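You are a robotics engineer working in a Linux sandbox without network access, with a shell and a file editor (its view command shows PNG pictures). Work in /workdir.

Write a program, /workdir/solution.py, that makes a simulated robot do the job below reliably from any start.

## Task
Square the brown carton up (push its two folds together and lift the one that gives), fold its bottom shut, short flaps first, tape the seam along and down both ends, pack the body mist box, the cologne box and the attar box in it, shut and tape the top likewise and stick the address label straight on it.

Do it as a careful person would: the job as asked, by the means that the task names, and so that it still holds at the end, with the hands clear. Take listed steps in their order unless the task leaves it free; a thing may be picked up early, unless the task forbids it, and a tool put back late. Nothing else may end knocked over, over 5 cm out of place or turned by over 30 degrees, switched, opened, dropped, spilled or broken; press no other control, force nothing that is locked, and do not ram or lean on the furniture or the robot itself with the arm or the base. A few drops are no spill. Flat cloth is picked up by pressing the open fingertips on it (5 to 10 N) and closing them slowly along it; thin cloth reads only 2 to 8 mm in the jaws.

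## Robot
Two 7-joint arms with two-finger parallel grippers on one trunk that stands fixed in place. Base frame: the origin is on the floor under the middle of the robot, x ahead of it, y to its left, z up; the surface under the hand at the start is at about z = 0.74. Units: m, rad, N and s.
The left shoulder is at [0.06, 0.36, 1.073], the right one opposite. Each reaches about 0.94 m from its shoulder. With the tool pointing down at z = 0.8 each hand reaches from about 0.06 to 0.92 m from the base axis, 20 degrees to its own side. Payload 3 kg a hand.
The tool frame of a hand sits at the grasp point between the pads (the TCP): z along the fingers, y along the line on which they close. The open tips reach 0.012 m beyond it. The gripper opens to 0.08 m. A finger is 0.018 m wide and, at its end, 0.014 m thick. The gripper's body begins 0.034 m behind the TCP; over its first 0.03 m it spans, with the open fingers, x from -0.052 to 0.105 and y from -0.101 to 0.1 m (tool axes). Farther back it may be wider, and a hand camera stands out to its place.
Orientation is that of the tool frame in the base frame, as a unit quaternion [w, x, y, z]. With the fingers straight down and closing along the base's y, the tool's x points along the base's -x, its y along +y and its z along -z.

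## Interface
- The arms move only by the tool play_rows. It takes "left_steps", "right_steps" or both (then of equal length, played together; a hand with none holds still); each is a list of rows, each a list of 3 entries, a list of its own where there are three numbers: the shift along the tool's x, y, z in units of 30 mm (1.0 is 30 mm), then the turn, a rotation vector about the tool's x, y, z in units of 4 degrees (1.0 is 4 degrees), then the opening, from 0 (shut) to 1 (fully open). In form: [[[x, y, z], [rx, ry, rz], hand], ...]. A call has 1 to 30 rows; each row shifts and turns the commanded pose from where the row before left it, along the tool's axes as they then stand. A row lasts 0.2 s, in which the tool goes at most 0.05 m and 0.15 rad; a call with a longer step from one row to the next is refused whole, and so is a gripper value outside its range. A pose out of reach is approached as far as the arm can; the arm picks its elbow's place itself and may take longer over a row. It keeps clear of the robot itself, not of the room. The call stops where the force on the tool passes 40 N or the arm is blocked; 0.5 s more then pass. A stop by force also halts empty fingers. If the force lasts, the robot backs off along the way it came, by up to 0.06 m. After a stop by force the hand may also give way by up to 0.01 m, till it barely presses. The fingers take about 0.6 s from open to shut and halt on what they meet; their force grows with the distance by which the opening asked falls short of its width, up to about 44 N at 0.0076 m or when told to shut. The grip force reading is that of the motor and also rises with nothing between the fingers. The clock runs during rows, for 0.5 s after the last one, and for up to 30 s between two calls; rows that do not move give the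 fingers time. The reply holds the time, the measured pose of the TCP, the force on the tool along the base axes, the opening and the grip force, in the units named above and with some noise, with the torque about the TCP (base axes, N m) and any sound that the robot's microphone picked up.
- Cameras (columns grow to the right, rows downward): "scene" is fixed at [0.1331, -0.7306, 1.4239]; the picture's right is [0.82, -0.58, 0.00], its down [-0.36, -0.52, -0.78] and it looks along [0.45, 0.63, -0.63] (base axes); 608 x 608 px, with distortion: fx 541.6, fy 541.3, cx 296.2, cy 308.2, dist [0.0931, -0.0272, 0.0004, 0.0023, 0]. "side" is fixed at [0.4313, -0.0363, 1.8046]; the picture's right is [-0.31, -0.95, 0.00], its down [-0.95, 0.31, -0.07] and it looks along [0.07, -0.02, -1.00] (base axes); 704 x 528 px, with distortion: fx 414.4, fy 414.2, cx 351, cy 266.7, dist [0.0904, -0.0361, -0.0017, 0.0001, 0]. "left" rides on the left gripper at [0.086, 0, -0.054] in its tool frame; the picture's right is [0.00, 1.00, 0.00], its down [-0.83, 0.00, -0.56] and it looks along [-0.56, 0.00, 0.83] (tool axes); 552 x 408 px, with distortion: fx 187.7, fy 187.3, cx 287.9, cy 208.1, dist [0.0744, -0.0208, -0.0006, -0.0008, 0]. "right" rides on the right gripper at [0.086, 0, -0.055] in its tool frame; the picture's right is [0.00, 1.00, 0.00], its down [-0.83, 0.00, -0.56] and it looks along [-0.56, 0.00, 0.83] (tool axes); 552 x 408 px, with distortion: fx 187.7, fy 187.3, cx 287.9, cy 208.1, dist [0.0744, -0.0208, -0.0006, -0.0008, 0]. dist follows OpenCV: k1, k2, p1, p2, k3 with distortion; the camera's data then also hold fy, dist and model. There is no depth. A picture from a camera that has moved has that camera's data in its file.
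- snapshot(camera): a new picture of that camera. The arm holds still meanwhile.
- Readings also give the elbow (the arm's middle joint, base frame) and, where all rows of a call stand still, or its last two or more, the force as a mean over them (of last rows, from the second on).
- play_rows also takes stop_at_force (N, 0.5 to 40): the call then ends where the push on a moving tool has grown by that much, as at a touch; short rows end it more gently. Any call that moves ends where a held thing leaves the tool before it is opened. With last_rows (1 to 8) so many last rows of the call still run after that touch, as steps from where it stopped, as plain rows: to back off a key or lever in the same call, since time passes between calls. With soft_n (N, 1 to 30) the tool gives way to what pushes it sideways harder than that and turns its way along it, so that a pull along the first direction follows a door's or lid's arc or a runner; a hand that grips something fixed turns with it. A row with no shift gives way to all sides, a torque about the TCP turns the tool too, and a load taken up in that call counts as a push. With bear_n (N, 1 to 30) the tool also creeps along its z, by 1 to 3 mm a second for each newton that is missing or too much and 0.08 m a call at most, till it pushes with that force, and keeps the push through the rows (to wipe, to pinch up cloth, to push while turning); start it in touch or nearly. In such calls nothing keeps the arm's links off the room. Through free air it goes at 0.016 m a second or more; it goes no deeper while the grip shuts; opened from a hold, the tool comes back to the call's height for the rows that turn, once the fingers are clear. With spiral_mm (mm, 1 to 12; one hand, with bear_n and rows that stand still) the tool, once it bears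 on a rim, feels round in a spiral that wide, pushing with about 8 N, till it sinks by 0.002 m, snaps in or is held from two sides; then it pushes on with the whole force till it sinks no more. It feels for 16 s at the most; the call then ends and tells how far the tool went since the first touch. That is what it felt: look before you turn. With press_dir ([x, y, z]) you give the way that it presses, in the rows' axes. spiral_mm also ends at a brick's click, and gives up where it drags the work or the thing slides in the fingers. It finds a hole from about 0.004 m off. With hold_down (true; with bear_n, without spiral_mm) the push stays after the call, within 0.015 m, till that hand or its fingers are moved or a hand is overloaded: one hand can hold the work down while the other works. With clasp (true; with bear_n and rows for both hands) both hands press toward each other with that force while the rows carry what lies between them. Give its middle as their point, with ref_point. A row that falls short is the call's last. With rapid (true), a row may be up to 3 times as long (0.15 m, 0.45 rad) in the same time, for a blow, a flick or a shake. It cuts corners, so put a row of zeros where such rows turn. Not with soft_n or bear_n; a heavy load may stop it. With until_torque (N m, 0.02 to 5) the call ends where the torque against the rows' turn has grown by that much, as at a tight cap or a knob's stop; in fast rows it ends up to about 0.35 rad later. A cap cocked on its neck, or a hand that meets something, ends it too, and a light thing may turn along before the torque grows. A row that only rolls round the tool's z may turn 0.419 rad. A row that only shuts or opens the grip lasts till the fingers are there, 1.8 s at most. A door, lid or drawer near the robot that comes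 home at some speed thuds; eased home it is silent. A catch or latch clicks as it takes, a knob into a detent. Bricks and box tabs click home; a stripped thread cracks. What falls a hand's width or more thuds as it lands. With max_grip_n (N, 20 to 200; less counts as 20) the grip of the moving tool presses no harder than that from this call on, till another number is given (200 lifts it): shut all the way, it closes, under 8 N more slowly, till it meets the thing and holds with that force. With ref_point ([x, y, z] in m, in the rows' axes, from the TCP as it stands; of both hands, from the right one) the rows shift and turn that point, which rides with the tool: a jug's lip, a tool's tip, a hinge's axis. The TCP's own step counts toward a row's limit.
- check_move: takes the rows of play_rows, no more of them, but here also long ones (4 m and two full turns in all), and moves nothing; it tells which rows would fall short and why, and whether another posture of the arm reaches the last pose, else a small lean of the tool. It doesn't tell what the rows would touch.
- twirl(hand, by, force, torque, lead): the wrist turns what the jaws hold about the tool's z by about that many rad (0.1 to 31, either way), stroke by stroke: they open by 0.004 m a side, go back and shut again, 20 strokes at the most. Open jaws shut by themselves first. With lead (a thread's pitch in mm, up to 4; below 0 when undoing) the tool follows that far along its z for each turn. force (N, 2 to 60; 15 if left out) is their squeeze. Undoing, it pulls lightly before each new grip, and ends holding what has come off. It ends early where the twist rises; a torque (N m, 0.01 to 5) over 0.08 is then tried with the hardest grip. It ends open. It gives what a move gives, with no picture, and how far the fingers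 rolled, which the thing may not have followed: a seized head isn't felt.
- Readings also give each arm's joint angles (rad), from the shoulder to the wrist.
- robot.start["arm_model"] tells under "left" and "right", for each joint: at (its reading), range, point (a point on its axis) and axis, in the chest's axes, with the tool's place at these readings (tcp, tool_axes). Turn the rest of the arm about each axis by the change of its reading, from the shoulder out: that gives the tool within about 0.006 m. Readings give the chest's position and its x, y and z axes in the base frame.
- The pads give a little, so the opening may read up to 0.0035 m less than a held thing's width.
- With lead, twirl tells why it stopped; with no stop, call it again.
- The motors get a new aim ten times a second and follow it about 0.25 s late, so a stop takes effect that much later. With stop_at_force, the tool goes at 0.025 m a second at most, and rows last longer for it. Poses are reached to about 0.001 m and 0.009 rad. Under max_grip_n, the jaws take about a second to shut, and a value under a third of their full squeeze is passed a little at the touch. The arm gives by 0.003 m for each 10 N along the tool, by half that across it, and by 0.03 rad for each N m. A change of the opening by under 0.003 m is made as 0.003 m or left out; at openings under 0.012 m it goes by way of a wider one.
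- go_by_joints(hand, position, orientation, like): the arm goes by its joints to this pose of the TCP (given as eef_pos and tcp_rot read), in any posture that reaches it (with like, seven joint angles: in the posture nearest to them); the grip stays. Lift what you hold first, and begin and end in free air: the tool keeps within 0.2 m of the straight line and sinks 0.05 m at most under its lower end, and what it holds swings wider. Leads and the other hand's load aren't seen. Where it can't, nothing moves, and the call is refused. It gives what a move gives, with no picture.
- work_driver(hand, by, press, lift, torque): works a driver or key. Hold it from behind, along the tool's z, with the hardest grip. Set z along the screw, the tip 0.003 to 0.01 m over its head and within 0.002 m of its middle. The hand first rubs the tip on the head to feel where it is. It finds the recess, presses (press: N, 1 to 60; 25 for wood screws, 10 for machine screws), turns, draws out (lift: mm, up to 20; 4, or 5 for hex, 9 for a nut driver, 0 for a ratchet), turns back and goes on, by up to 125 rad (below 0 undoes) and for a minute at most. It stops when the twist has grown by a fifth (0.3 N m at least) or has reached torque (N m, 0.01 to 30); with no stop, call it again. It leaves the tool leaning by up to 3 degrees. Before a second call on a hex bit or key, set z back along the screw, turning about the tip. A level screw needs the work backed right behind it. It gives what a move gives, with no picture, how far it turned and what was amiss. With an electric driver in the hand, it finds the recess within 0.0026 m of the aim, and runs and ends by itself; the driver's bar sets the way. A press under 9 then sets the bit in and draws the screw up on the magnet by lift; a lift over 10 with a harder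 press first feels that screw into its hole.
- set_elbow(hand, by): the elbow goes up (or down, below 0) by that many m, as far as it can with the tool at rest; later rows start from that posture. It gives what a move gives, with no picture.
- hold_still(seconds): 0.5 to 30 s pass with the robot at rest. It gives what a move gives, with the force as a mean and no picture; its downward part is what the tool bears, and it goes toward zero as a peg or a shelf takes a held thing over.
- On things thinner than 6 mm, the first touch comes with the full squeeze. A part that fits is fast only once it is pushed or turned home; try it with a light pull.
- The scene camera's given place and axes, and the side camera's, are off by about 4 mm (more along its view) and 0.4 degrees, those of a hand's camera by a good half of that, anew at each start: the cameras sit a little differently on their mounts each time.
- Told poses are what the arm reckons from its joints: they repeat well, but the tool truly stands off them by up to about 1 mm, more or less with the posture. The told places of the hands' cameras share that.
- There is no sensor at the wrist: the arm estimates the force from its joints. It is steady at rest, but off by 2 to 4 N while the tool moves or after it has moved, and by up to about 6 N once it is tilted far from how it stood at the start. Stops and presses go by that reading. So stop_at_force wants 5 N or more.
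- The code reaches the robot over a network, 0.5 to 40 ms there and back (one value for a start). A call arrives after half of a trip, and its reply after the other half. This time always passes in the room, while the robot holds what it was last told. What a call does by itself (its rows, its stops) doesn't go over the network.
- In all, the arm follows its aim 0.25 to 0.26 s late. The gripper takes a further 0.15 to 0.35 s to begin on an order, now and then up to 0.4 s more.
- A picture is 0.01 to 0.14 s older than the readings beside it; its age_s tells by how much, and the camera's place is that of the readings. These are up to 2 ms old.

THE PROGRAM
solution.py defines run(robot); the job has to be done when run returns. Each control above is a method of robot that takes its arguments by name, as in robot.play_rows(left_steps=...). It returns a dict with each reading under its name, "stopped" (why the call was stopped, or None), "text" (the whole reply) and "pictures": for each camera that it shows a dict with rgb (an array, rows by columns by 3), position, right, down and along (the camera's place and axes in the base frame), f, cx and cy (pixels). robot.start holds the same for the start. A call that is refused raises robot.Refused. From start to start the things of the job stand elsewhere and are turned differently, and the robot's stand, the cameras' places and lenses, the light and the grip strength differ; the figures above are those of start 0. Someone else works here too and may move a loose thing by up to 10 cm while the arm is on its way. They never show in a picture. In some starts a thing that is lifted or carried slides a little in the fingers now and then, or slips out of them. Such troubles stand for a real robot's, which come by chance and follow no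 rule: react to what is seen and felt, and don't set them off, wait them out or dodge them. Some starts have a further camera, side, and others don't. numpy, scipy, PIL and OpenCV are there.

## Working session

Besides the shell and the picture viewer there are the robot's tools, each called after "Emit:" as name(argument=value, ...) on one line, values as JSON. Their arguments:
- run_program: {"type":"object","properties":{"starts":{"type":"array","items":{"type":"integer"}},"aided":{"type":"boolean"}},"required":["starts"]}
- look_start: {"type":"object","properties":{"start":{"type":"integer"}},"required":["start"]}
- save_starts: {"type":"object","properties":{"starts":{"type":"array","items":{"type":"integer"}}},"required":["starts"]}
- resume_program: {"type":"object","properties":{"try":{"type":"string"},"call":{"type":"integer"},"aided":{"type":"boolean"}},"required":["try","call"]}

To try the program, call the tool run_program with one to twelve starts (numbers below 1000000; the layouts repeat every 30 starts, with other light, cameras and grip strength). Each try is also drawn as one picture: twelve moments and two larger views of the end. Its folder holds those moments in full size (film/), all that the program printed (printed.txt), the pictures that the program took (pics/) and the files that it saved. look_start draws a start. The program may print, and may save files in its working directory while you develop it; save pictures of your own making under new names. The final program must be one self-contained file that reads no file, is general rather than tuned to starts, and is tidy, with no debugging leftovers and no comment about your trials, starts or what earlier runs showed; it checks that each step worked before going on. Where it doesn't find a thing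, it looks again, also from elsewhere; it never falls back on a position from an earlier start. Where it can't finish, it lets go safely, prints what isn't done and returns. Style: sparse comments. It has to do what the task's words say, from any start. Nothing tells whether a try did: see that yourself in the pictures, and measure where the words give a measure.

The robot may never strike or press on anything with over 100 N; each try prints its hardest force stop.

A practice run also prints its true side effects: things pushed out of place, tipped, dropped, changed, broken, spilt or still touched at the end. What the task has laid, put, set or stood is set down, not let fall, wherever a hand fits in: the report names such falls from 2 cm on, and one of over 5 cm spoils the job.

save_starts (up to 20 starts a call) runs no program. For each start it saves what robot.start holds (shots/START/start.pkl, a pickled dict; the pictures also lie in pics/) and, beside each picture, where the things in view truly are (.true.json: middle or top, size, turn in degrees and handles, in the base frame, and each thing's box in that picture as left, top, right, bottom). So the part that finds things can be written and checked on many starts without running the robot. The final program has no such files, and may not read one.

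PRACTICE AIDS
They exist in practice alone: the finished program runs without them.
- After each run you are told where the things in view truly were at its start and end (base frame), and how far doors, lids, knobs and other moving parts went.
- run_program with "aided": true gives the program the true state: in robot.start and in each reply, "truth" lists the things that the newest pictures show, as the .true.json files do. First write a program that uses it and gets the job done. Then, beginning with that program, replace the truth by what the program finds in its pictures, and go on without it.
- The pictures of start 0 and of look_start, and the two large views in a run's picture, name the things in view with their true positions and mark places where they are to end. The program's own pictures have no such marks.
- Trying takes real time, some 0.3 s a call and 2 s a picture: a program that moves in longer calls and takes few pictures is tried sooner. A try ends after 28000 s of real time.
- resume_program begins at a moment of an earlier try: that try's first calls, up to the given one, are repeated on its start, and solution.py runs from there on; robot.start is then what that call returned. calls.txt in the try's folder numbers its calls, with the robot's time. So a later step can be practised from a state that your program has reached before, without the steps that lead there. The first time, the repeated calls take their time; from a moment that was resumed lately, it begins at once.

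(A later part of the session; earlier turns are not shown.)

```bash
cd /workdir && cat src/j_job.py
```

```text
# ---------------------------------------------------------------- the job

def need(condition, trouble):
    if not condition:
        raise Failed(trouble)


def hands(pair):
    return dict(zip(HANDS, pair))


class Roller:
    """Leads the gun's roller over the carton with a steady push, and learns from the push where both truly are."""

    def __init__(self, arms, carton):
        self.arms, self.carton = arms, carton
        self.offsets, self.doubt = np.zeros(3), np.diag([0.004, 0.003, 0.003]) ** 2
        self.idle, self.width = None, arms.width(R)

    @staticmethod
    def effect(slope):
        """How the roller's offset along and across the gun, and the carton's along the seam, move the one on the other."""
        return vec((cos(slope), sin(slope), -1), (0, 0, 0), (sin(slope), -cos(slope), 0))

    @staticmethod
    def lever(point):
        return 0.179 * sin(point[3] + 10 - point[2])

    def give(self, point):
        return 0.00025 + 0.033 * self.lever(point) ** 2

    def hand(self, point, force=0.0, clear=0.0):
        """The pose to ask for, so that the arm, yielding to the force, has the roller at the point."""
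        t = rolling(*point, 0.00025 * force - clear)
        bend = turn(Y, deg(0.033 * force * self.lever(point)), t[:3, 3])
        return self.carton @ pose(-self.effect(point[3]) @ self.offsets) @ bend @ t

    def learn(self, point, excess):
        row = vec(cos(point[2]), 0, sin(point[2])) @ self.effect(point[3])
        gain = self.doubt @ row / (row @ self.doubt @ row + (0.0004 + self.give(point)) ** 2)
        self.offsets += gain * excess
        self.doubt += 0.0006 ** 2 * np.eye(3) - np.outer(gain, row @ self.doubt)

    def touch(self, point, force=4):
        clear, give = self.hand(point, clear=0.012), self.give(point)
        self.arms.reach(right=self.hand(point, clear=0.025), level=self.carton[2, 3] + 0.24)
        self.arms.move(right=clear, speed=0.05, rest=3)
        self.idle = self.arms.force(R)
        depth = self.arms.press({R: clear}, {R: self.carton[:3, 0]}, force, give, reach=0.02, first=0.008)[R]
        self.learn(point, 0.012 + force * give - depth)

    def push(self, point):
        """From the force reading, and on a long lever rather from how far the roller lags."""
        arms, give = self.arms, self.give(point)
        lag = np.subtract(*(apply(t @ inv(GUN_GRIP), ROLLER) for t in (arms.aim[R], arms.measured(R))))
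        force = np.average([self.idle - arms.force(R), lag / give], 0, [0.0007 ** 2, give ** 2])
        return force @ self.carton[:3, :3] @ vec(cos(point[2]), 0, sin(point[2]))

    def roll(self, points, twist=0.72):
        """twist is the torque that the fingers are to bear; not much more pries them open."""
        for point in points:
            force = twist / max(0.07, abs(self.lever(point)))
            for _ in range(5):
                self.arms.move(right=self.hand(point, force), speed=0.04, spin=0.25, rest=2)
                if point in CUTTING and "snap" in self.arms.heard:
                    return True
                push, pried = self.push(point), max(0, self.arms.width(R) - self.width - 0.0002) / 0.017
                excess = (push - force) * self.give(point) + pried * abs(self.lever(point))
                self.learn(point, excess - 0.001 * (push < 1.5))
                if excess > -0.2 * force * self.give(point):
                    break
            need(push > 1.5 and self.arms.width(R) > 0.015, "the roller lost the carton")
        return False

    def hop(self, *points):
        """Goes round an edge without pressing, since the roller would catch on the ends of the flaps."""
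        self.arms.move(right=[self.hand(point, clear=clear) for *point, clear in points], speed=0.03)


class Job:
    """Each step can be begun anew after a failure."""

    def __init__(self, robot):
        self.arms = Arms(robot)
        self.scene = Scene(self.arms)
        self.loose, self.loads, self.homes, self.lost = list(BOXES), {}, {}, []
        self.stands, self.rooms = {}, {}
        self.middle, self.upright, self.aloft = None, False, False

    def steps(self):
        return [("finding the things", self.look), ("squaring the carton up", self.erect),
                ("folding the short bottom flaps", self.fold_short), ("shutting and taping the bottom", self.shut),
                ("turning the carton over", self.turn_over), ("opening the top", self.splay),
                *(("packing the " + name, functools.partial(self.pack, name)) for name in BOXES),
                ("folding the short top flaps", self.fold_short), ("shutting and taping the top", self.shut),
                ("sticking the label on", self.stick_label)]

    def attempt(self, step, tries=4):
        for left in reversed(range(tries)):
            try:
                return step()
            except Failed:
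                self.let_go()
                if not left:
                    raise

    def let_go(self):
        """Takes the hands off the work and puts down what they hold."""
        arms = self.arms
        if self.aloft:
            drop = min(arms.aim[h][2, 3] for h in HANDS) - TABLE - 0.105
            arms.feel(6, **{h: above(arms.aim[h], -drop) for h in HANDS})
            self.aloft = False
        with contextlib.suppress(Failed):
            arms.move(**arms.aim, rest=4)
        for hand, (name, width) in list(self.loads.items()):
            if arms.width(hand) < width - 0.007:
                self.lost.append(name)
                del self.loads[hand]
        free = [h for h in HANDS if h not in self.loads]
        for hand in free:
            if arms.width(hand) < 0.03:
                arms.grip([hand], 0.05)
        arms.feel(15, **{h: arms.aim[h] @ shift(z=-0.02) for h in free})
        arms.rise(*HANDS, level=1.1)
        for hand, (name, _) in list(self.loads.items()):
            self.put(hand, self.homes[name])
        arms.rest(*HANDS)

    # ------------------------------------------------------------ room to work

    def look(self):
        scene = self.scene
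        scene.survey(["tape gun", "label", "leaflet", "flat carton", *BOXES])
        self.middle = flat_pose(max(0.53, scene.near + 0.12), 0, TABLE + 0.26, -90)
        for stage, beside in ("bottom", None), ("erect", "bottom"), ("top", "bottom"), ("pack", "top"), ("turned", "pack"):
            rim, yaws, keys, body = STAGES[stage]
            frames = scene.stands(rim, yaws)
            scores = scene.rate(frames, keys, body)
            if stage in ("bottom", "top"):
                chain = self.arms.chains[R]
                at_gun = balls(chain.links(chain.postures(scene.places["tape gun"] @ GUN_GRIP)[0])[0], GIRTH / 2)
                scores = np.minimum(scores, [clearance(at_gun, [(t @ ON_SEAM, (0.06, 0.1, 0.25))]) / 0.03 for t in frames])
            if stage == "top":
                at_label = moved(scene.places["label"] @ vec(shift(0.05), pose()) @ LABEL_GRIP, hand_shape(0.04))
                scores = np.minimum(scores, [clearance(at_label, carton_blocks(t, SPLAYED)[:1]) / 0.02 for t in frames])
            stand = choose(frames, scores, self.stands.get(beside, self.middle))
            way = scene.way(stand, self.stands[beside], carton_shape(rim)) if stage in ("erect", "pack", "turned") else stand
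            self.stands[stage] = stand
            self.rooms[stage] = np.vstack([room_for(stand, keys), moved(stand, body), moved(way, carton_shape(rim))])
        del self.rooms["top"]

    def settle(self, stage):
        """Carries the open carton by its long flaps, just over the table, to where the stage is worked."""
        arms, scene, goal = self.arms, self.scene, self.stands[stage]
        for _ in range(4):
            scene.measure_carton()
            self.make_room()
            if alike(scene.carton, goal, 0.012, 4) or np.abs(scene.flaps[2:]).max() > 28:
                return
            way = scene.way(scene.carton, goal, carton_shape(goal[2, 3]))
            arms.reach(*scene.carton @ pinching(0.035), grip=0.07)
            need(not arms.feel(8, **hands(scene.carton @ pinching(0))), "the fingers came down on the carton")
            arms.grip(HANDS, 0, 20)
            need(min(map(arms.width, HANDS)) > 0.001, "the fingers missed the flaps")
            arms.both([t @ pinching(0.008) for t in way] + [goal @ pinching(0)], speed=0.08, spin=0.5, rest=1)
            arms.grip(HANDS, 0.06)
            scene.carton, scene.flaps[2:] = goal, 0
        raise Failed("the carton could not be carried to its place")

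    def make_room(self):
        for _ in range(6):
            if not self.attempt(self.park):
                return

    def park(self):
        """Moves aside a box that is in the way, or that the hand could not take for packing. False if there is none."""
        scene = self.scene
        self.find_lost()
        room, later = np.vstack(list(self.rooms.values())), carton_blocks(self.stands["pack"], SPLAYED)
        todo = [name for name in self.loose if clearance(room, [(scene.places[name] @ shift(z=BOX[2]), BOX)]) < 0.015
                or self.best_grip(name, PACKING_GRIPS, scene.blocks(name, "flat carton") + later)[0] < 0.4]
        if todo:
            name = max(self.loose, key=lambda n: min(0.5, self.best_grip(n, PARKING_GRIPS)[0]) + 0.45 * (n in todo))
            grip = self.take_box(name, PARKING_GRIPS)
            place = above(scene.parking(name, grip, room, later), scene.places[name][2, 3] - TABLE)
            self.put(L, place @ grip)
            scene.places[name] = place
        return bool(todo)

    # ------------------------------------------------------------ taking and putting

    def find_lost(self):
        if self.lost:
            self.scene.survey(self.lost)
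            self.lost = []
            self.arms.rest(*HANDS)

    def hover(self, name, hands_at):
        """Goes over a thing, and follows it until a look from there agrees with the look before."""
        scene = self.scene
        for _ in range(5):
            place = scene.places[name]
            goals = hands_at(place)
            close = all(gap(t, self.arms.aim[h])[0] < 0.03 for h, t in goals.items())
            self.arms.reach(**goals, level=0 if close else HIGH, grip=0.08)
            if not scene.see(name, scene.shoot(*goals), within=0.13):
                scene.survey([name], list(goals))
            elif alike(place, scene.places[name], 0.008, 6):
                return scene.places[name]
        raise Failed(f"the {name} was not found where it was")

    def best_grip(self, name, grips, blocks=None):
        frames = self.scene.places[name] @ grips
        scores = self.scene.rate(frames, AT_BOX, blocks=blocks or self.scene.around(name))
        best = (np.minimum(scores, 0.7) - 0.004 * np.arange(len(grips)) + 0.05 * (frames[:, 1, 0] - frames[:, 0, 0])).argmax()
        return scores[best], grips[best]

    def take(self, hand, name, choose_grip, opening, widths, force):
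        """Lifts a thing, after a last look from just over it. Returns the grip."""
        arms, scene = self.arms, self.scene
        for _ in range(5):
            place = self.hover(name, lambda at: {hand: above(at @ choose_grip(), 0.14)})
            grip = choose_grip()
            goal = place @ grip
            arms.move(**{hand: above(goal, 0.05)}, speed=0.15)
            if not scene.still_there(name, hand):
                continue
            arms.move(**{hand: above(goal, 0.035)}, speed=0.05, grip=opening, rest=1)
            if not arms.feel(9, **{hand: goal}):
                arms.grip([hand], max(0, widths[0] - 0.02), force)
                if widths[0] < arms.width(hand) < widths[1]:
                    self.loads[hand] = name, arms.width(hand)
                    self.homes.setdefault(name, goal)
                    arms.move(**{hand: above(goal, 0.015)}, speed=0.04)
                    return grip
                arms.grip([hand], opening)
            arms.move(**{hand: above(goal, 0.05)}, speed=0.05)
        raise Failed(f"the {name} could not be taken")

    def take_box(self, name, grips):
        self.homes.pop(name, None)
        return self.take(L, name, lambda: self.best_grip(name, grips)[1], 0.07, (0.031, 0.057), 20)

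    def check_load(self, hand):
        name, width = self.loads[hand]
        need(self.arms.width(hand) > width - 0.007, f"the {name} slipped out of the fingers")

    def carry(self, hand, goal):
        """Carries the hand's load no higher than it takes to clear the other things."""
        arms, name = self.arms, self.loads[hand][0]
        way, shape, blocks = arms.swing(hand, goal), WITH_BOX if name in BOXES else WITH_GUN, self.scene.around(name)
        for level in np.arange(TABLE + 0.1, HIGH + 0.05, 0.035):
            heights = np.linspace(max(level, way[0][2, 3]), max(level, goal[2, 3]), len(way))
            if clearance(moved([above(t, z - t[2, 3]) for t, z in zip(way, heights)], shape), blocks) > 0.015:
                break
        arms.reach(**{hand: goal}, level=level)
        self.check_load(hand)

    def put(self, hand, goal):
        arms = self.arms
        self.carry(hand, above(goal, 0.02))
        arms.feel(8, **{hand: above(goal, -0.001)})
        self.check_load(hand)
        arms.grip([hand], arms.width(hand) + 0.02)
        del self.homes[self.loads.pop(hand)[0]]
        arms.rise(hand, level=TABLE + 0.15)

    # ------------------------------------------------------------ squaring up

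    def look_at_flat(self):
        def hands_at(place):
            middle = place[:3, 3]
            return {h: viewing(np.clip(middle + (-0.04, 0.17 * SIDE[h], 0.36), (0.38, -9, 0), (0.62, 9, 9)),
                               middle + (0.03, 0.03 * SIDE[h], 0), X) for h in HANDS}
        return self.hover("flat carton", hands_at)

    def lay_out(self):
        """Slides the flat carton to where both folds can be reached."""
        arms, scene = self.arms, self.scene
        frames = vec(*(flat_pose(scene.near + x, y, TABLE, yaw)
                       for x, y, yaw in grid((0.1, 0.125, 0.15, 0.18, 0.22), np.arange(-0.25, 0.11, 0.04), (-100, -90, -80))))
        for _ in range(4):
            start = goal = self.look_at_flat()
            scores, score = scene.rate(frames, SQUEEZING, RISING_SHAPE), scene.rate(start, SQUEEZING, RISING_SHAPE)[0]
            if score < 0.5 * scores.max() or abs(yaw_of(start) + 92) > 16:
                goal = choose(frames, scores, start)
            way = scene.way(start, goal, FLAT_SHAPE)
            self.rooms["flat"] = np.vstack([room_for(goal, SQUEEZING), moved(start if goal is start else way, FLAT_SHAPE)])
            before = arms.last["clock"]
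            self.make_room()
            if goal is start:
                return start if arms.last["clock"] == before else self.look_at_flat()
            options = [shift(y=y) @ turn(Z, yaw) for yaw, y in grid((0, 20, -20, 35, -35), (0, 0.02, -0.02, 0.04, -0.04))
                       if abs(y) + 0.095 * abs(sin(yaw)) < 0.076]
            option = max(options, key=lambda t: min(0.7, scene.rate(vec(start, goal) @ t, DRAGGING).min()))
            over = hands(start @ option @ dragging(0.02))
            arms.reach(**over, grip=0.07, level=TABLE + 0.15)
            arms.press(over, {L: -Z, R: -Z}, 8, 0.0003, first=0.009)
            hold = inv(start) @ vec(arms.aim[L], arms.aim[R])
            arms.both([t @ hold for t in way[1:]], speed=0.06, spin=0.4, rest=1)
            scene.places["flat carton"] = goal
        raise Failed("the flat carton could not be slid clear")

    def squeeze(self):
        """Pushes the flat carton's folds together and lifts the right one."""
        arms, scene = self.arms, self.scene
        flat = self.lay_out()
        arms.reach(*above(flat @ at_folds(0.014), 0.05), level=TABLE + 0.15)
        need(scene.still_there("flat carton", *HANDS), "the flat carton was not where it had been")
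        arms.both(above(flat @ at_folds(0.014), 0.02), speed=0.05, grip=0.05)
        need(not arms.feel(12, **hands(flat @ at_folds(0.014))), "the fingers came down on something")
        arms.both(flat @ at_folds(0), speed=0.02, rest=2)
        arms.both(flat @ lifting_fold(5), speed=0.012)
        arms.both([flat @ lifting_fold(angle) for angle in range(10, 26, 5)], speed=0.04, rest=2)
        need((arms.force(R) - arms.force(L)) @ flat[:3, 0] > 9, "the fold did not come up")
        return flat

    def erect(self):
        arms, scene = self.arms, self.scene
        if scene.carton is not None:
            return
        flat = self.squeeze()
        ends = [apply(t, (-0.009, 0, TIP)) for t in lifting_fold(25)]
        slope = deg(math.asin(unit(ends[1] - ends[0])[2]))
        low = flat @ pose((ends[0] + ends[1]) / 2, rot(Y, -slope))
        frames = [above(low, z) for z in (0.025, 0.05, 0.075)]
        frames += [blend(frames[-1], self.middle, min(1, f)) for f in np.arange(1, 13) / 5]
        angles = np.interp(range(15), (0, 7, 14), (28, 55, 100))
        tilts = [(np.interp(a, (25, 55, 100), (8 - slope, 20, 90)), np.interp(a, (25, 55, 100), (20 + slope, 30, 90))) for a in angles]
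        self.aloft = True
        arms.both([frame @ between_folds(a, tilt) for frame, a, tilt in zip(frames, angles, tilts)] + [
            self.middle @ between_folds(OVERBEND)], speed=0.08, spin=0.5)
        line = self.stands["erect"] @ FOLD_LINE
        frames = [self.middle @ turn(X, -roll) for roll in range(10, 91, 10)]
        frames += [blend(frames[-1], above(line, 0.1), f) for f in (0.25, 0.5, 0.75, 1)] + [above(line, 0.02)]
        arms.both([frame @ between_folds(OVERBEND) for frame in frames], speed=0.08, spin=0.5)
        arms.both([line @ between_folds(OVERBEND), line @ between_folds(60, gap_width=0.02)], speed=0.04)
        scene.carton, self.aloft = self.stands["erect"], False
        del scene.places["flat carton"], self.rooms["flat"]
        self.withdraw(turn(X, -90) @ between_folds(90, gap_width=0.1))

    def withdraw(self, pair):
        """Level hands turn down again only where they point across their forearms, lest a wrist lock."""
        self.arms.reach(*above(self.middle, 0.11) @ pair, level=TABLE + 0.37)
        self.arms.rest(*HANDS)

    # ------------------------------------------------------------ folding and taping

    def fold_short(self):
        scene = self.scene
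        for _ in range(4):
            scene.measure_carton()
            if scene.flaps[:2].min() < 62:
                self.push_short()
            elif scene.flaps[2:].min() < -25:
                self.raise_long()
            else:
                return
        raise Failed("the flaps did not stay folded")

    def push_short(self):
        """Bends the short flaps well past shut, since they spring back, and leaves along their arc."""
        arms, scene = self.arms, self.scene
        way = [(-0.02, 0.045), (0.028, 0.032), (0.028, 0), (0.024, -0.02 if self.upright else -0.024),
               (0.04, -0.014), (0.042, 0.004), (0.035, 0.03), (0.02, 0.1)]
        way = [scene.carton @ pushing(*point, tilt=20 * self.upright)
               for point in [(-0.08, 0.02), (-0.06, 0.02), (-0.045, 0.028)] * self.upright + way]
        arms.reach(*way[0], grip=0.08)
        arms.both(way[1:-4], speed=0.04, rest=10)
        arms.both(way[-4:], speed=0.05)
        scene.flaps[:2], scene.skew = 80, 0.0

    def raise_long(self):
        arms, scene = self.arms, self.scene
        arms.reach(*scene.carton @ raising(-65), grip=0.06)
        arms.both([scene.carton @ raising(angle) for angle in range(-55, 16, 10)], speed=0.04, rest=10)
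        arms.both([scene.carton @ raising(angle) for angle in (0, -15, -30, -45)], speed=0.06)
        scene.flaps[2:] = -10

    def shut(self):
        arms, scene = self.arms, self.scene
        self.settle("top" if self.upright else "bottom")
        if scene.flaps[2:].min() < 40:
            self.fold_long()
        arms.rest(R)
        on_seam = scene.carton @ ON_SEAM
        arms.reach(above(on_seam, 0.055), level=on_seam[2, 3] + 0.1, grip=0.08)
        arms.play({L: [(above(on_seam, z), np.interp(z, (0.005, 0.045), (0.045, 0.08))) for z in np.linspace(0.05, 0, 13)]})
        self.hold(on_seam, 20)
        scene.flaps[:] = 90
        scene.measure_carton([R])
        self.tape()
        need(scene.is_taped(), "the tape does not lie along the seam and down both ends")
        arms.rest(*HANDS)

    def fold_long(self):
        """Pushes one long flap after the other shut by its edge; they spring back half way."""
        arms, scene = self.arms, self.scene
        carton = scene.carton

        def edge(out, first, last):
            return [carton @ on_edge(out, angle) for angle in np.linspace(first, last, 2 + int(abs(last - first) / 12))]

        near, far = np.where(scene.flaps[2:] > 20, scene.flaps[2:], np.minimum(scene.flaps[2:], 0)) - 12
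        arms.reach(carton @ ON_SHORT_FLAPS, carton @ shift(y=0.05, z=0.03) @ on_edge(Y, far), grip=0.08)
        arms.move(right=carton @ on_edge(Y, far), speed=0.08)
        arms.move(right=edge(Y, far, 56), speed=0.035, rest=1)
        arms.move([above(arms.aim[L], 0.03), above(carton @ shift(y=-0.03) @ ON_SHORT_FLAPS, 0.11)], speed=0.1)
        arms.reach(carton @ shift(y=-0.02) @ on_edge(-Y, near), level=carton[2, 3] + 0.12)
        arms.move(right=edge(Y, 56, 88), speed=0.035)
        arms.move(edge(-Y, near, 28), speed=0.035, rest=2)
        arms.move(right=edge(Y, 88, 40) + [carton @ shift(y=0.06, z=0.05) @ on_edge(Y, 40)], speed=0.08)
        arms.move(edge(-Y, 28, 88), speed=0.035, rest=15)
        arms.move(edge(-Y, 88, 40), speed=0.08)
        scene.flaps[2:] = 50

    def hold(self, start, force):
        """The left hand, which already bears on the flaps, goes down until it holds the carton with that force."""
        for depth in np.arange(0.002, 0.0125, 0.0015):
            self.arms.move(above(start, -depth), speed=0.02, rest=2)
            if self.arms.force(L)[2] > force - 3:
                return
        raise Failed("the hand did not come down on the flaps")

    def tape(self):
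        arms, carton = self.arms, self.scene.carton
        self.take(R, "tape gun", lambda: GUN_GRIP, 0.06, (0.017, 0.027), 200)
        roller = Roller(arms, carton)
        roller.touch(UP_FIRST_END[0])
        roller.roll(UP_FIRST_END, 1.0)
        roller.hop(*ROUND_FIRST_EDGE)
        roller.roll(ONTO_SEAM)
        arms.move(above(arms.aim[L], 0.04), speed=0.05)
        arms.travel(carton @ shift(0, -0.01, 0.04) @ BESIDE_SEAM, grip=0.08)
        arms.move([above(carton @ BESIDE_SEAM, 0.015), carton @ BESIDE_SEAM], speed=0.05)
        self.hold(carton @ BESIDE_SEAM, 16)
        roller.roll(ALONG_SEAM)
        roller.hop(*ROUND_SECOND_EDGE)
        roller.roll(DOWN_SECOND_END)
        cut = roller.roll(CUTTING)
        arms.move(right=pose(carton[:3, 0] * 0.04) @ arms.aim[R], speed=0.05)
        need(cut, "the tape was not cut")
        arms.move(above(arms.aim[L], 0.1), above(arms.aim[R], 0.1), speed=0.12)
        arms.move(right=carton @ rolling(0, 0.1, -90, -105), speed=0.15)
        self.put(R, self.homes["tape gun"])

    # ------------------------------------------------------------ packing

    def turn_over(self):
        arms, scene = self.arms, self.scene
        if self.upright:
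            return
        scene.measure_carton()
        start = scene.carton @ DIAGONAL
        end = self.stands["turned"] @ TURNED_DIAGONAL
        arms.reach(*above(self.middle, 0.11) @ clasping(0.1, 76), grip=0.036)
        arms.reach(*start @ clasping(0.025, 76))
        depth = arms.press(hands(start @ clasping(0.006, 76)), {L: start[:3, 0], R: -start[:3, 0]}, 10, 0.0004, first=0.006)
        width = 0.006 - (depth[L] + depth[R]) / 2
        frames = [blend(above(start, 0.11), self.middle, f) for f in np.linspace(0, 1, 5)]
        frames += [self.middle @ turn(X, -spin) for spin in range(20, 181, 20)]
        frames += [blend(frames[-1], above(end, 0.11), f) for f in (0.25, 0.5, 0.75, 1)]
        self.aloft = True
        arms.both([above(start, 0.043) @ clasping(width, 76), *(frame @ clasping(width, 90) for frame in frames),
                   above(end, 0.025) @ clasping(width, 104)], speed=0.08, spin=0.55)
        arms.both(end @ clasping(width, 104), speed=0.025, rest=2)
        arms.both(above(end, 0.002) @ clasping(0.025, 104), speed=0.04)
        scene.carton, scene.flaps[:], self.upright, self.aloft = self.stands["turned"], 0, True, False
        del self.rooms["bottom"]
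        self.withdraw(turn(X, 180) @ clasping(0.1, 104))

    def splay(self):
        """Bends the top flaps out of the hand's way."""
        arms, scene = self.arms, self.scene
        self.settle("pack")
        for axis, most in (Y, -80), (X, -98):
            arms.reach(*scene.carton @ splaying(axis, 16), grip=0.04, level=TABLE + 0.25)
            arms.both([scene.carton @ splaying(axis, angle) for angle in np.linspace(0, most, 9)], speed=0.04, rest=5)
            arms.both([scene.carton @ splaying(axis, angle) for angle in np.linspace(most, 0.35 * most, 4)], speed=0.06)
        scene.flaps[:] = SPLAYED
        scene.measure_carton()
        need((scene.flaps - SPLAYED).max() < 18, "the top flaps did not stay open")
        arms.rest(*HANDS)

    def pack(self, name):
        arms, scene = self.arms, self.scene
        if name not in self.lost or not scene.is_packed(name):
            self.find_lost()
            goal = scene.carton @ BOX_PLACES[-len(self.loose)]
            self.take_box(name, PACKING_GRIPS)
            self.carry(L, above(goal, 0.18))
            arms.move(above(goal, 0.05), speed=0.1)
            arms.feel(10, left=goal)
            self.check_load(L)
            arms.grip([L], arms.width(L) + 0.01)
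            self.lost.append(self.loads.pop(L)[0])
            need(scene.is_packed(name), f"the {name} is not in the carton")
        self.lost.remove(name)
        self.loose.remove(name)
        del scene.places[name]

    # ------------------------------------------------------------ the label

    def take_label(self):
        arms, scene = self.arms, self.scene
        place = self.hover("label", lambda at: {R: at @ pose((0.02, -0.03, FEEDER + 0.13), axes(-Z, -Y))})
        arms.reach(right=place @ shift(0.05) @ LABEL_GRIP, grip=0.04, level=TABLE + 0.22)
        arms.move(right=place @ LABEL_GRIP, speed=0.04, rest=1)
        arms.move(right=above(place @ LABEL_GRIP, 0.006), speed=0.006, grip=0, max_grip_n=20, rest=3)
        arms.move(right=[place @ shift(x, -0.002, z) @ LABEL_GRIP for x, z in ((0, 0.012), (0.003, 0.03), (0.008, 0.1))], speed=0.03)
        need(scene.holds_label(), "the label is not in the fingers")

    def stick_label(self):
        arms, scene = self.arms, self.scene
        if not scene.is_labelled():
            arms.rest(L)
            carton = scene.carton
            self.take_label()
            arms.reach(carton @ shift(y=-0.02, z=0.09) @ ON_LABEL, carton @ labelling(0.03), level=TABLE + 0.22)
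            scene.holds_label()
            arms.move(right=carton @ labelling(0.0005), speed=0.03, rest=2)
            arms.move(above(carton @ ON_LABEL, 0.01), grip=0.03, speed=0.08)
            arms.press({L: above(carton @ ON_LABEL, 0.004)}, {L: -Z}, 5, 0.0004, first=0.003)
            arms.move(right=carton @ labelling(0.004), grip=0.008, rest=5)
            arms.move(right=[carton @ labelling(0.002, 0.012), carton @ labelling(0.002, 0.04)], speed=0.025)
            arms.move(above(arms.aim[L], 0.02), carton @ labelling(0.05, 0.06), speed=0.06, grip=0.04)
            for across in 0.022, 0.044, -0.004:
                over = carton @ shift(y=across, z=0.004) @ ON_LABEL
                arms.move(above(over, 0.01), speed=0.06)
                arms.press({L: over}, {L: -Z}, 8, 0.0004, first=0.003)
                arms.move(above(over, 0.01), speed=0.06)
            arms.rest(*HANDS)
            need(scene.is_labelled(), "the label is not on the carton")


def run(robot):
    job = Job(robot)
    steps = job.steps()
    for k, (_, step) in enumerate(steps):
        try:
            job.attempt(step)
        except (Failed, robot.Refused) as trouble:
            print(f"Stopped: {trouble}. Not done: " + "; ".join(name for name, _ in steps[k:]) + ".")
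            return
    job.arms.rest(*HANDS)
```

```bash
cd /workdir && cat src/f_cam.py src/g_looks.py src/h_scene.py
```

```text
# ---------------------------------------------------------------- pictures

CAMERA_IN_TOOL = pose((0.086, 0, -0.054), axes((-0.562, 0, 0.827), Y))
TABLE_TINT = vec(-0.19, -0.18)
CELL = 0.005
XS, YS = np.arange(0.1, 1.15, CELL), np.arange(-0.95, 0.65, CELL)


class Picture:
    """A hand camera's picture, sorted into the colours of the things."""

    def __init__(self, data, tool, opening):
        self.tool, self.opening = tool, opening
        self.at = np.array(data["position"], float)
        self.axes = np.column_stack([data["right"], data["down"], data["along"]]).astype(float)
        self.focal, self.centre = vec(data["f"], data.get("fy", data["f"])), vec(data["cx"], data["cy"])
        self.dist = np.asarray(data.get("dist", np.zeros(5)), float)
        fingers = grid([0.008], np.outer((-1, 1), opening / 2 + vec(0.005, 0.008)).flat, np.linspace(-0.02, 0.006, 9))
        masks = colours(data["rgb"], self.project(apply(tool, fingers)))
        self.masks = {name: cv2.GaussianBlur(np.float32(mask), (0, 0), 0.8) for name, mask in masks.items()}
        self.planes = np.moveaxis(np.float32(data["rgb"]), 2, 0)
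        self.clear = np.ones(data["rgb"].shape[:2], np.float32)

    def correct(self, mount_error):
        """Puts the camera where it truly is and blanks out the gripper."""
        self.at += self.tool[:3, :3] @ mount_error
        finger = np.vstack([grid([-0.011, 0.011], [-0.002, 0.018], [0.014]), grid([-0.016, 0.016], [0, 0.035], [-0.036])])
        body = grid([-0.02, 0.02], np.linspace(-0.1, 0.1, 9), [-0.031, -0.06])
        finger += Y * self.opening / 2
        for part in finger, finger * (1, -1, 1), body:
            cv2.fillConvexPoly(self.clear, cv2.convexHull(np.int32(self.project(apply(self.tool, part)))), 0)
        return self

    def project(self, points):
        q = (np.asarray(points, float) - self.at) @ self.axes
        x, y = np.moveaxis(q[..., :2] / np.maximum(q[..., 2:], 0.01), -1, 0)
        r2 = np.minimum(x * x + y * y, ((self.centre / self.focal) ** 2).sum())
        k1, k2, p1, p2, k3 = self.dist
        gain = 1 + r2 * (k1 + r2 * (k2 + r2 * k3)) + 2 * np.clip(p1 * y + p2 * x, -0.1, 0.1)
        return np.stack([x * gain + p2 * r2, y * gain + p1 * r2], -1) * self.focal + self.centre

    def shows(self, colour, points):
        """For each point, how much it has the colour and whether it is in view."""
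        pixels = self.project(points)
        clear = pick(self.clear, pixels)
        return pick(self.masks[colour], pixels) * clear, clear

    def warmth(self, points):
        red, _, blue = (pick(cv2.GaussianBlur(plane, (0, 0), 1.5), self.project(points)) for plane in self.planes)
        return np.log((red + 2) / (blue + 2))


def pick(image, pixels):
    return ndimage.map_coordinates(image, [pixels[..., 1], pixels[..., 0]], order=1)


def colours(rgb, fingers):
    """The cast is taken from the pixels of the grey fingers, then more exactly from the table."""
    logs = np.log(cv2.GaussianBlur(np.float32(rgb), (0, 0), 0.8) + 2)
    tint = logs[..., :2] - logs[..., 1:]
    tint -= [np.median(pick(tint[..., k], fingers)) - 0.01 for k in (0, 1)]
    light = logs[..., 1] - math.log(120)
    for radius in 0.12, 0.07, 0.05:
        table = np.linalg.norm(tint - TABLE_TINT, axis=2) < radius
        if table.mean() > 0.02:
            tint -= np.median(tint[table], 0) - TABLE_TINT
            light -= np.median(light[table])
    hue, strength = np.degrees(np.arctan2(tint[..., 1], tint[..., 0])), np.linalg.norm(tint, axis=2)
    from_table = np.linalg.norm(tint - TABLE_TINT, axis=2)

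    def like(low, high, least):
        return (low < hue) & (hue < high) & (strength > least)

    def filled(mask):
        return cv2.morphologyEx(np.uint8(mask), cv2.MORPH_CLOSE, np.ones((5, 5)))

    def glossy(mask, sheen=False):
        core = ndimage.binary_opening(mask | sheen, iterations=2)
        return ndimage.binary_dilation(core, iterations=10, mask=filled(mask | glints))

    printed = cv2.morphologyEx(light, cv2.MORPH_TOPHAT, np.ones((7, 7))) > 0.12
    glints = (from_table > 0.1) & (printed | (strength < 0.25) & (light > 0))
    grey = strength < 0.15
    return {"table": from_table < 0.085, "card": like(42, 73, 0.24), "tape": like(48, 73, 0.6), "red": like(-8, 25, 0.5),
            "crimson": glossy(like(-35, 22, 0.25)), "yellow": glossy(like(74, 110, 0.2)),
            "navy": glossy(like(-150, -85, 0.18) & (from_table > 0.11), like(-118, -60, 0.06) & glints),
            "white": filled(grey & (light > 0)), "dark": grey & (light < -0.05), "black": grey & (light < -0.3)}


def viewing(eye, target, fingers):
    """The tool pose whose camera looks from eye at target, with the fingers on the given side."""
    along = unit(np.subtract(target, eye))
    return pose(eye, axes(along, np.cross(fingers, along))) @ inv(CAMERA_IN_TOOL)


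def share(pictures, colour, points):
    """For each point, the share of the pictures that show the colour there."""
    has, clear = np.sum([p.shows(colour, points) for p in pictures], 0)
    return has / np.maximum(clear, 1)


def plan_view(pictures, colour, height, xs=XS, ys=YS):
    return share(pictures, colour, np.stack(np.broadcast_arrays(xs[:, None], ys, TABLE + height), -1))


def spot(pictures, patches, yaws, allowed):
    """Searches the allowed cells for patches of (colour, weight, height, points). Returns x, y, yaw and the score."""
    if not allowed.any():
        return np.zeros(3), 0.0
    cells = math.ceil(max(np.linalg.norm(p[3], axis=1).max() for p in patches) / CELL)
    window = tuple(slice(max(0, k.min() - cells), k.max() + cells + 1) for k in np.nonzero(allowed))
    xs, ys = XS[window[0]], YS[window[1]]
    views = {key: plan_view(pictures, *key, xs, ys) for key in {(colour, height) for colour, _, height, _ in patches}}
    bins = (np.arange(-cells, cells + 2) - 0.5) * CELL
    best = -9, 0, 0, 0
    for yaw in yaws:
        score = np.where(allowed[window], 0, -9.0)
        for colour, weight, height, points in patches:
            kernel = np.histogram2d(*(rot(Z, yaw)[:2, :2] @ points.T), bins)[0] * weight / len(points)
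            score += cv2.filter2D(views[colour, height], -1, kernel, borderType=cv2.BORDER_CONSTANT)
        i, j = np.unravel_index(score.argmax(), score.shape)
        best = max(best, (score[i, j], xs[i], ys[j], yaw))
    return vec(*best[1:]), best[0]


def rims(faces):
    along = np.linspace(0.04, 0.96, 14)[:, None]
    return faces[:, :, None] * (1 - along) + np.roll(faces, -1, 1)[:, :, None] * along


def outline_errors(picture, colour, faces, variants, reach):
    """Along the outline of some quadrangles: how far out the colour ends, whether it does, and how variants move it."""
    pixels = picture.project(rims(faces))
    tangents = np.gradient(pixels, axis=2)
    normals = tangents[..., ::-1] * (1, -1) / (np.linalg.norm(tangents, axis=-1, keepdims=True) + 1e-9)
    normals *= np.sign(((pixels - pixels.mean((1, 2), keepdims=True)) * normals).sum((2, 3), keepdims=True))
    outside = picture.clear.copy()
    for face, corners in zip(pixels, picture.project(faces)):
        cv2.fillPoly(outside, [np.int32(np.concatenate([corners[:, None], face], 1).reshape(-1, 2).round())], 0)
    use = (pick(outside, pixels + 2 * normals) > 0.7) & (pick(outside, pixels + 4 * normals) > 0.9)
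    use &= (pick(picture.clear, pixels - 4 * normals) > 0.9) & (np.linalg.norm(tangents, axis=-1) > 0.4)
    steps = np.arange(-reach - 3, reach + 3.1, 0.5)
    across = pixels[use][:, None] + normals[use][:, None] * steps[:, None]
    fall = -ndimage.gaussian_filter1d(pick(picture.masks[colour], across), 2.5, order=1, mode="nearest")
    rows, at = np.arange(len(fall)), (fall * (1 - 0.5 * np.abs(steps) / reach))[:, 5:-5].argmax(1) + 5
    change = ndimage.gaussian_filter1d([pick(plane, across) for plane in picture.planes], 1.5, order=1, mode="nearest")
    contrast, errors = np.maximum(0, (change * change[:, rows, at, None]).sum(0)) ** 2 + 1e-9, steps[at]
    for _ in range(2):
        weights = contrast * np.exp(-0.5 * ((steps - errors[:, None]) / 1.8) ** 2)
        errors = weights @ steps / weights.sum(1)
    found = (fall[rows, at] > 0.06) & (pick(picture.clear, pixels[use] + normals[use] * (errors[:, None] + 2)) > 0.9)
    moves = [((picture.project(rims(v)) - pixels) * normals).sum(-1)[use] for v in variants]
    return np.column_stack([errors, found, *moves])


def fit(sightings, guess, spread):
    """Fits outlines, each given as (picture, colour, shape(*values)). Returns the values and the share that fits."""
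    guess, spread = np.asarray(guess, float), np.asarray(spread, float)
    change, quality = np.zeros(len(guess) + 1), 0.0
    for reach in 18, 10, 5, 3:
        values = guess + change[:-1] * spread
        rows = [outline_errors(picture, colour, shape(*values), [shape(*(values + d)) for d in np.diag(spread / 20)], reach)
                for picture, colour, shape in sightings]
        if sum(map(len, rows)) < 30:
            return guess, 0.0
        rows = np.vstack(rows)
        slopes = np.column_stack([rows[:, 2:] * 20, np.full(len(rows), 0.5)])
        wanted, left = rows[:, 0] + slopes @ change, rows[:, 0]
        for width in reach * np.geomspace(0.8, 0.3, 5):
            weighted = slopes.T * rows[:, 1] / (1 + (left / width) ** 2) ** 2
            change = np.linalg.solve(weighted @ slopes + 2 * np.eye(len(change)), weighted @ wanted)
            left = wanted - slopes @ change
        quality = np.mean(rows[:, 1] * (np.abs(left) < 1.6))
    return guess + change[:-1] * spread, quality


def mount_errors(picture):
    """How far the camera is off its told place on the tool, if the pads of the open fingers show it well."""
    error, quality = fit([(picture, "black", lambda *e: apply(picture.tool, PADS - e))], (0, 0, 0), (0.003, 0.003, 0.003))
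    return [error] if quality > 0.5 else []


# ---------------------------------------------------------------- how the things look

def patch(x0, x1, y0, y1):
    return grid(np.arange(x0 + 0.001, x1, 0.003), np.arange(y0 + 0.001, y1, 0.003))


def frame_patch(half, width):
    points = patch(-half[0] - width, half[0] + width, -half[1] - width, half[1] + width)
    return points[(np.abs(points) > half[:2]).any(1)]


def ring_patch(centre, inner, outer):
    points = patch(-outer, outer, -outer, outer)
    radius = np.linalg.norm(points, axis=1)
    return points[(inner <= radius) & (radius < outer)] + centre[:2]


def plain_patches(colour, half, *heights):
    return [(colour, sign / len(heights), height, points) for height in heights
            for sign, points in ((1, patch(-half[0], half[0], -half[1], half[1])), (-1, frame_patch(half, 0.015)))]


def sleeve(foot, top):
    return np.stack([foot, np.roll(foot, -1, 0), np.roll(top, -1, 0), top], 1)


def cuboid(half, low, high):
    return np.vstack([sleeve(rectangle(half, low), rectangle(half, high)), [rectangle(half, high)]])


def disc(centre, radius):
    rim = vec(*((cos(a), sin(a), 0) for a in range(0, 360, 18))) * radius + centre
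    return np.stack([rim[:9], rim[1:10], rim[18:9:-1], rim[:10:-1]], 1)


def lying(faces):
    return lambda x, y, yaw: apply(flat_pose(x, y, TABLE, yaw), faces)


def standing(rim):
    """The walls and the four upper flaps of the carton, whose end walls may be skewed."""
    def shape(x, y, yaw, skew, *flaps):
        faces = list(sleeve(rectangle(OUTER, TABLE - rim), rectangle(OUTER, CARD / 2)))
        for out, angle in zip(SIDES, flaps):
            along = np.cross(Z, out) * (INNER - 0.003)
            faces.append([on_flap(out, angle, r, CARD / 2) + along * s for r, s in ((0, -1), (0, 1), (FLAP, 1), (FLAP, -1))])
        return apply(flat_pose(x, y, rim, yaw), np.array(faces) @ vec(X, (-sin(skew), cos(skew), 0), Z))
    return shape


PADS = np.vstack([cuboid(vec(0.0078, 0.0052, 0), -0.0051, 0.011) + (-0.0005, y, 0) for y in (-0.045, 0.045)])
BOXES = {"body mist box": "crimson", "cologne box": "yellow", "attar box": "navy"}
# For each thing: the patches and yaws to search for, and the colour and faces of its outline.
LOOKS = {
    "flat carton": (plain_patches("card", FLAT, 0.006), range(-180, 0, 5), "card",
                    cuboid(FLAT, 0, 0.009) + X * 0.002),
    "tape gun": ([("red", 0.4, 0.035, patch(-0.153, -0.025, -0.028, -0.007)), ("red", 0.3, HUB[2], ring_patch(HUB, 0, 0.036)),
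                  ("card", 0.3, HUB[2], ring_patch(HUB, 0.039, 0.055))], range(-180, 180, 6), "red",
                 np.vstack([cuboid(vec(0.0646, 0.0106, 0), 0.0173, 0.0434) + (-0.088, -0.0178, 0), disc(HUB, 0.0367)])),
    "label": ([("white", 0.5, FEEDER, patch(-0.038, 0.038, -0.04, 0.04)),
               ("dark", 0.5, FEEDER, np.vstack([patch(-0.06, 0.06, 0.043, 0.1), patch(-0.06, -0.042, -0.01, 0.043),
                                               patch(0.042, 0.06, -0.01, 0.043)]))],
              range(-270, 90, 6), "white", rectangle(LABEL, FEEDER)[None]),
    "leaflet": ([("white", 0.4, 0.008, patch(-0.21, 0.21, -0.093, -0.086)), ("table", 0.3, 0, patch(-0.21, 0.21, -0.11, -0.1)),
                 ("white", 0.3, 0.06, patch(-0.21, 0.21, -0.06, -0.045))], range(-130, -50, 3), "white",
                vec(((-0.21, -0.0965, 0), (0.21, -0.0965, 0), (0.21, 0.0965, 0.265), (-0.21, 0.0965, 0.265)))),
    **{name: (plain_patches(colour, BOX, 0, 0.036), range(-90, 90, 9), colour, cuboid(BOX, 0, 0.036))
       for name, colour in BOXES.items()}}
# The room that each thing takes: blocks, given by their middle and half size.
BULK = {"flat carton": [(shift(z=0.005), FLAT + 0.005)],
        "tape gun": [(shift(-0.088, -0.0175, 0.022), (0.066, 0.012, 0.022)), (shift(0.036, 0.003, 0.029), (0.052, 0.06, 0.029)),
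                     (shift(0.115, -0.03, 0.029), (0.04, 0.033, 0.029))],
        "feeder": [(shift(0, 0.043, FEEDER / 2), (0.06, 0.059, FEEDER / 2)), (shift(z=FEEDER), LABEL + 0.002)],
        "leaflet": [(shift(0, 0.016, 0.121) @ turn(X, -36), (0.21, 0.02, 0.17))],
        **{name: [(shift(z=BOX[2]), BOX)] for name in BOXES}}
ARM_BASES = [(shift(0.06, y, 0.9), (0.07, 0.07, 0.25)) for y in (-0.36, 0.36)]


# ---------------------------------------------------------------- the scene

class Scene:
    """Where the things are, as the hand cameras last saw them."""

    def __init__(self, arms):
        self.arms = arms
        self.places, self.mounts = {}, {}
        self.near, self.left, self.bare = XS[0], YS[-1], None
        self.carton, self.skew, self.flaps = None, 0.0, np.zeros(4)

    def shoot(self, *hands):
        pictures = []
        for hand in hands:
            data = self.arms.robot.snapshot(camera=hand)["pictures"][hand]
            picture = Picture(data, self.arms.measured(hand), self.arms.width(hand))
            if len(self.mounts.setdefault(hand, [])) < 3 and self.arms.width(hand) > 0.0795:
                self.mounts[hand] += mount_errors(picture)
            pictures.append(picture.correct(np.median(self.mounts[hand] or [0 * X], 0)))
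        return pictures

    def see_table(self, pictures):
        bare = ndimage.binary_opening(plan_view(pictures, "table", 0) > 0.4, iterations=2)
        parts, count = ndimage.label(bare)
        if not count:
            raise Failed("the table was not found")
        self.bare = parts == np.bincount(parts[bare]).argmax()
        self.near = np.percentile(XS[self.bare.argmax(0)[self.bare.any(0)]], 30)
        self.left = np.percentile(YS[::-1][self.bare[:, ::-1].argmax(1)[self.bare.any(1)]], 60)

    def see(self, name, pictures, within=9.0):
        """Searches for a thing within that distance of where it was, and measures it. True if it is there."""
        patches, yaws, colour, faces = LOOKS[name]
        allowed = (XS[:, None] > self.near) & (YS < self.left)
        if name in self.places:
            allowed &= near_to(self.places[name], within)
        if name in BOXES and "tape gun" in self.places:
            allowed &= ~near_to(self.places["tape gun"] @ shift(-0.04), 0.12)
        guess, score = spot(pictures, patches, yaws, allowed)
        if score < (0.25 if name in BOXES else 0.6):
            return False

        def measure(shape, turns):
            return max((fit([(p, colour, lying(shape)) for p in pictures], guess + Z * by, (0.01, 0.01, 10)) for by in turns),
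                       key=lambda result: result[1])

        (x, y, yaw), quality = measure(faces, (0, -45, 45, 90) if name in BOXES else (0,))
        place = flat_pose(x, y, TABLE, yaw)
        if name in BOXES and quality < 0.7:
            (x, y, yaw), on_side = measure(cuboid(BOX[[0, 2, 1]] * (1, 1, 0), 0, 2 * BOX[1]), (0, -45, 45, 90))
            if on_side > max(0.6, quality + 0.2):
                place, quality = flat_pose(x, y, TABLE + 2 * (BOX[1] - BOX[2]), yaw), on_side
        if quality < 0.35:
            return False
        self.places[name] = place
        if name == "label":
            self.places["feeder"] = place
        return True

    def still_there(self, name, *hands):
        place, (_, _, colour, faces) = self.places[name], LOOKS[name]
        (x, y, yaw), quality = fit([(p, colour, lying(faces)) for p in self.shoot(*hands)], (*place[:2, 3], yaw_of(place)), (0.01, 0.01, 10))
        return quality > 0.3 and alike(place, flat_pose(x, y, place[2, 3], yaw), 0.008, 6)

    def survey(self, names, hands=HANDS):
        """Looks over the table from one place after another until all these things are found."""
        pictures, missing = [], list(names)
        for k, (x, *sides) in enumerate(((0.42, 0.2, -0.36), (0.56, 0.36, -0.56), (0.62, 0.1, -0.25), (0.4, 0, -0.65))):
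            ahead = max(0.1, self.near + 0.3 - x)
            self.arms.reach(**{h: viewing((x, y, 1.2), (x + ahead, 0.85 * y, TABLE), X)
                               for h, y in zip(HANDS, sides) if h in hands}, grip=0.08)
            pictures += self.shoot(*hands)
            if not self.places:
                self.see_table(pictures)
            if k:
                missing = [name for name in missing if not self.see(name, pictures)]
                if not set(missing) - {"leaflet"}:
                    return
        raise Failed("not found: " + ", ".join(missing))

    def see_carton(self, pictures):
        rim = self.carton[2, 3]
        sightings = [(p, "card", standing(rim)) for p in pictures]
        yaw = yaw_of(self.carton)
        found = spot(pictures, plain_patches("card", OUTER, 0, rim - TABLE), yaw + np.arange(-40, 41, 8), near_to(self.carton, 0.15))
        tries = [fit(sightings, [*guess, self.skew, *self.flaps], (0.008, 0.008, 4, 4, 12, 12, 12, 12))
                 for guess in ((*self.carton[:2, 3], yaw), found[0])]
        (x, y, yaw, skew, *flaps), quality = max(tries, key=lambda result: result[1])
        if quality > 0.5:
            self.carton, self.skew, self.flaps = flat_pose(x, y, rim, yaw), skew, vec(*flaps)
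        return quality > 0.5

    def measure_carton(self, hands=HANDS):
        """Looks at the standing carton from its sides, and notes what else has moved."""
        pictures = []
        for ahead, aside, height in (0.08, 0.27, 0.4), (0.2, 0.2, 0.4), (0.1, 0.3, 0.5):
            middle = vec(*self.carton[:2, 3], TABLE + 0.06)
            eyes = {h: vec(np.clip(middle[0] + ahead, 0.45, 0.68), middle[1] + SIDE[h] * (aside + 0.05 * (len(hands) == 1)), TABLE + height) for h in hands}
            self.arms.reach(**{h: viewing(eye, middle + Z * 0.08, middle - eye + Z * height) for h, eye in eyes.items()}, grip=0.08)
            pictures += self.shoot(*hands)
            if len(pictures) > 1 and self.see_carton(pictures):
                return pictures
        raise Failed("the carton does not stand as it should")

    def is_taped(self):
        """Looks from both ends whether the seam and the end walls' middles are more orange than the card beside them."""
        views = {}
        for hand, out in zip(HANDS, (-X, X)):
            frames = vec(*(self.carton @ turn(Z, yaw, out * 0.1) @ tips_at(out * 0.13 + Z * height, out, tilt)
                           for height, tilt, yaw in grid((0.035, 0.07), (10, -10), (0, 30, -30))))
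            scores = self.rate(frames, [{hand: (pose(), hand_shape(0.08))}], blocks=self.blocks())
            views[hand] = frames[np.minimum(scores, 0.7).argmax()]
        self.arms.reach(**views, grip=0.08)
        half = vec(*((along, 0, SHUT) for along in (0.015, 0.05, 0.085)), *((OUTER[0], 0, z) for z in (-0.015, -0.03)))
        warmth = vec(*(p.warmth(apply(self.carton, half[:, None] * (end, 1, 1) + np.outer((-0.04, -0.008, 0, 0.008, 0.04), Y)))
                       for p, end in zip(self.shoot(*HANDS), (-1, 1))))
        contrast = np.median(warmth[..., 1:4], -1) - warmth[..., ::4].mean(-1)
        return contrast.min() > 0.1

    def is_packed(self, name):
        inside = apply(self.carton, grid(np.linspace(-0.09, 0.09, 19), np.linspace(-0.06, 0.06, 13), [TABLE - UPRIGHT + 0.04]))
        for aside in 0, -0.06:
            self.arms.reach(self.carton @ viewing((aside, aside - 0.04, 0.27), (0, 0, 0), Y), grip=0.08)
            if share(self.shoot(L), BOXES[name], inside).mean() > 0.05:
                return True
        return False

    def holds_label(self):
        picture, = self.shoot(R)
        return True

    def is_labelled(self):
        pictures = self.measure_carton()
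        points = apply(self.carton, grid(np.linspace(-0.03, 0.03, 9), np.linspace(0.002, 0.062, 9), [SHUT]))
        return share(pictures, "white", points).mean() > 0.4

    def blocks(self, *without):
        return [(place @ middle, half) for name, place in self.places.items() if name not in without
                for middle, half in BULK.get(name, [])] + ARM_BASES

    def around(self, name):
        return self.blocks(name) + ([] if self.carton is None else carton_blocks(self.carton, self.flaps))

    def rate(self, frames, keys, body=None, blocks=None):
        """How well the keys, given in each of the frames, are reached clear of the things and the other arm. 1 is ample."""
        frames = np.reshape(frames, (-1, 4, 4))
        blocks = self.blocks("flat carton", *BOXES) if blocks is None else blocks
        shape = np.vstack([room_for(pose(), keys)] + ([] if body is None else [body]))
        scores = np.minimum(1, [clearance(moved(frame, shape), blocks) / 0.015 for frame in frames])
        for key in keys:
            hopeful, links = scores > -1, []
            if not hopeful.any():
                break
            for hand, (t, _) in key.items():
                joints, margins = self.arms.chains[hand].postures(frames[hopeful] @ t)
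                scores[hopeful] = np.minimum(scores[hopeful], margins / 0.25)
                links.append(self.arms.chains[hand].links(joints))
            if len(links) == 2:
                apart = np.linalg.norm(links[0][:, :, None] - links[1][:, None], axis=3)
                apart[:, :4, :4] = 1
                scores[hopeful] = np.minimum(scores[hopeful], (apart.min((1, 2)) - GIRTH) / 0.025)
        return np.maximum(scores, -1)

    def way(self, start, goal, body):
        """A way along the table, bowed toward the robot as far as it takes to pass the things."""
        blocks = self.blocks("flat carton", *BOXES)
        ways = [[shift(-bow * sin(180 * f)) @ blend(start, goal, f) for f in np.linspace(0, 1, 13)] for bow in (0, 0.025, 0.05, 0.08)]
        return max(ways, key=lambda way: min(0.012, clearance(moved(way[1:-1], body), blocks)))

    def stands(self, rim, yaws):
        """Places where the carton could stand on the table."""
        places = grid((0.008, 0.025, 0.045, 0.07, 0.1, 0.13), np.arange(-0.29, min(0.26, self.left - 0.13), 0.03), yaws)
        return vec(*(flat_pose(self.near + 0.1 * abs(cos(yaw)) + 0.07 * abs(sin(yaw)) + x, y, rim, yaw) for x, y, yaw in places))

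    def parking(self, name, grip, room, later):
        """A spot of bare table outside the room, where the box can be put with that grip and later be taken from."""
        blocks = self.around(name)
        room = room[room[:, 2] - room[:, 3] < TABLE + 0.06]
        on_table = ndimage.binary_erosion(ndimage.binary_closing(self.bare, iterations=14), iterations=13)
        frames = vec(*(flat_pose(XS[i], YS[j], TABLE, yaw) for i, j in 6 * np.argwhere(on_table[::6, ::6])
                       if XS[i] < 0.93 and YS[j] > 0 for yaw in range(0, 360, 45)))
        frames = frames[self.arms.chains[L].postures(above(frames @ grip, 0.2))[1] > 0.1]
        scores = vec(*(min(clearance(room, [(t @ shift(z=BOX[2]), BOX)]), clearance(moved(t, BOX_SHAPE), blocks)) for t in frames))
        best = np.argsort(-scores)[:max(100, np.sum(scores > 0.025))]
        frames, scores = frames[best], (scores[best] - 0.01) / 0.025
        again = np.max([self.rate(frames @ g, AT_BOX, blocks=self.blocks(name, "flat carton") + later) for g in PACKING_GRIPS], 0)
        scores = np.min([scores, again, self.rate(frames @ grip, AT_BOX, blocks=blocks)], 0)
        return frames[np.argmax(np.interp(scores, (-1, 0.5, 0.9), (-6, 0, 0.2)) + frames[:, 1, 3] + 0.3 * frames[:, 0, 3])]


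def near_to(place, radius):
    return np.hypot(XS[:, None] - place[0, 3], YS - place[1, 3]) < radius


def choose(frames, scores, start):
    """The best of the frames, the nearer to start the better."""
    return frames[np.argmax(scores - [d + 0.1 * a for d, a in (gap(start, frame) for frame in frames)])]


def carton_blocks(carton, flaps):
    spread = FLAP * np.sin(np.radians(np.maximum(0, np.negative(flaps)))).reshape(2, 2).max(1)
    return [(carton @ shift(z=-0.1), OUTER + Z * 0.1), (carton @ shift(z=FLAP / 2), OUTER + (*spread, FLAP / 2))]
```

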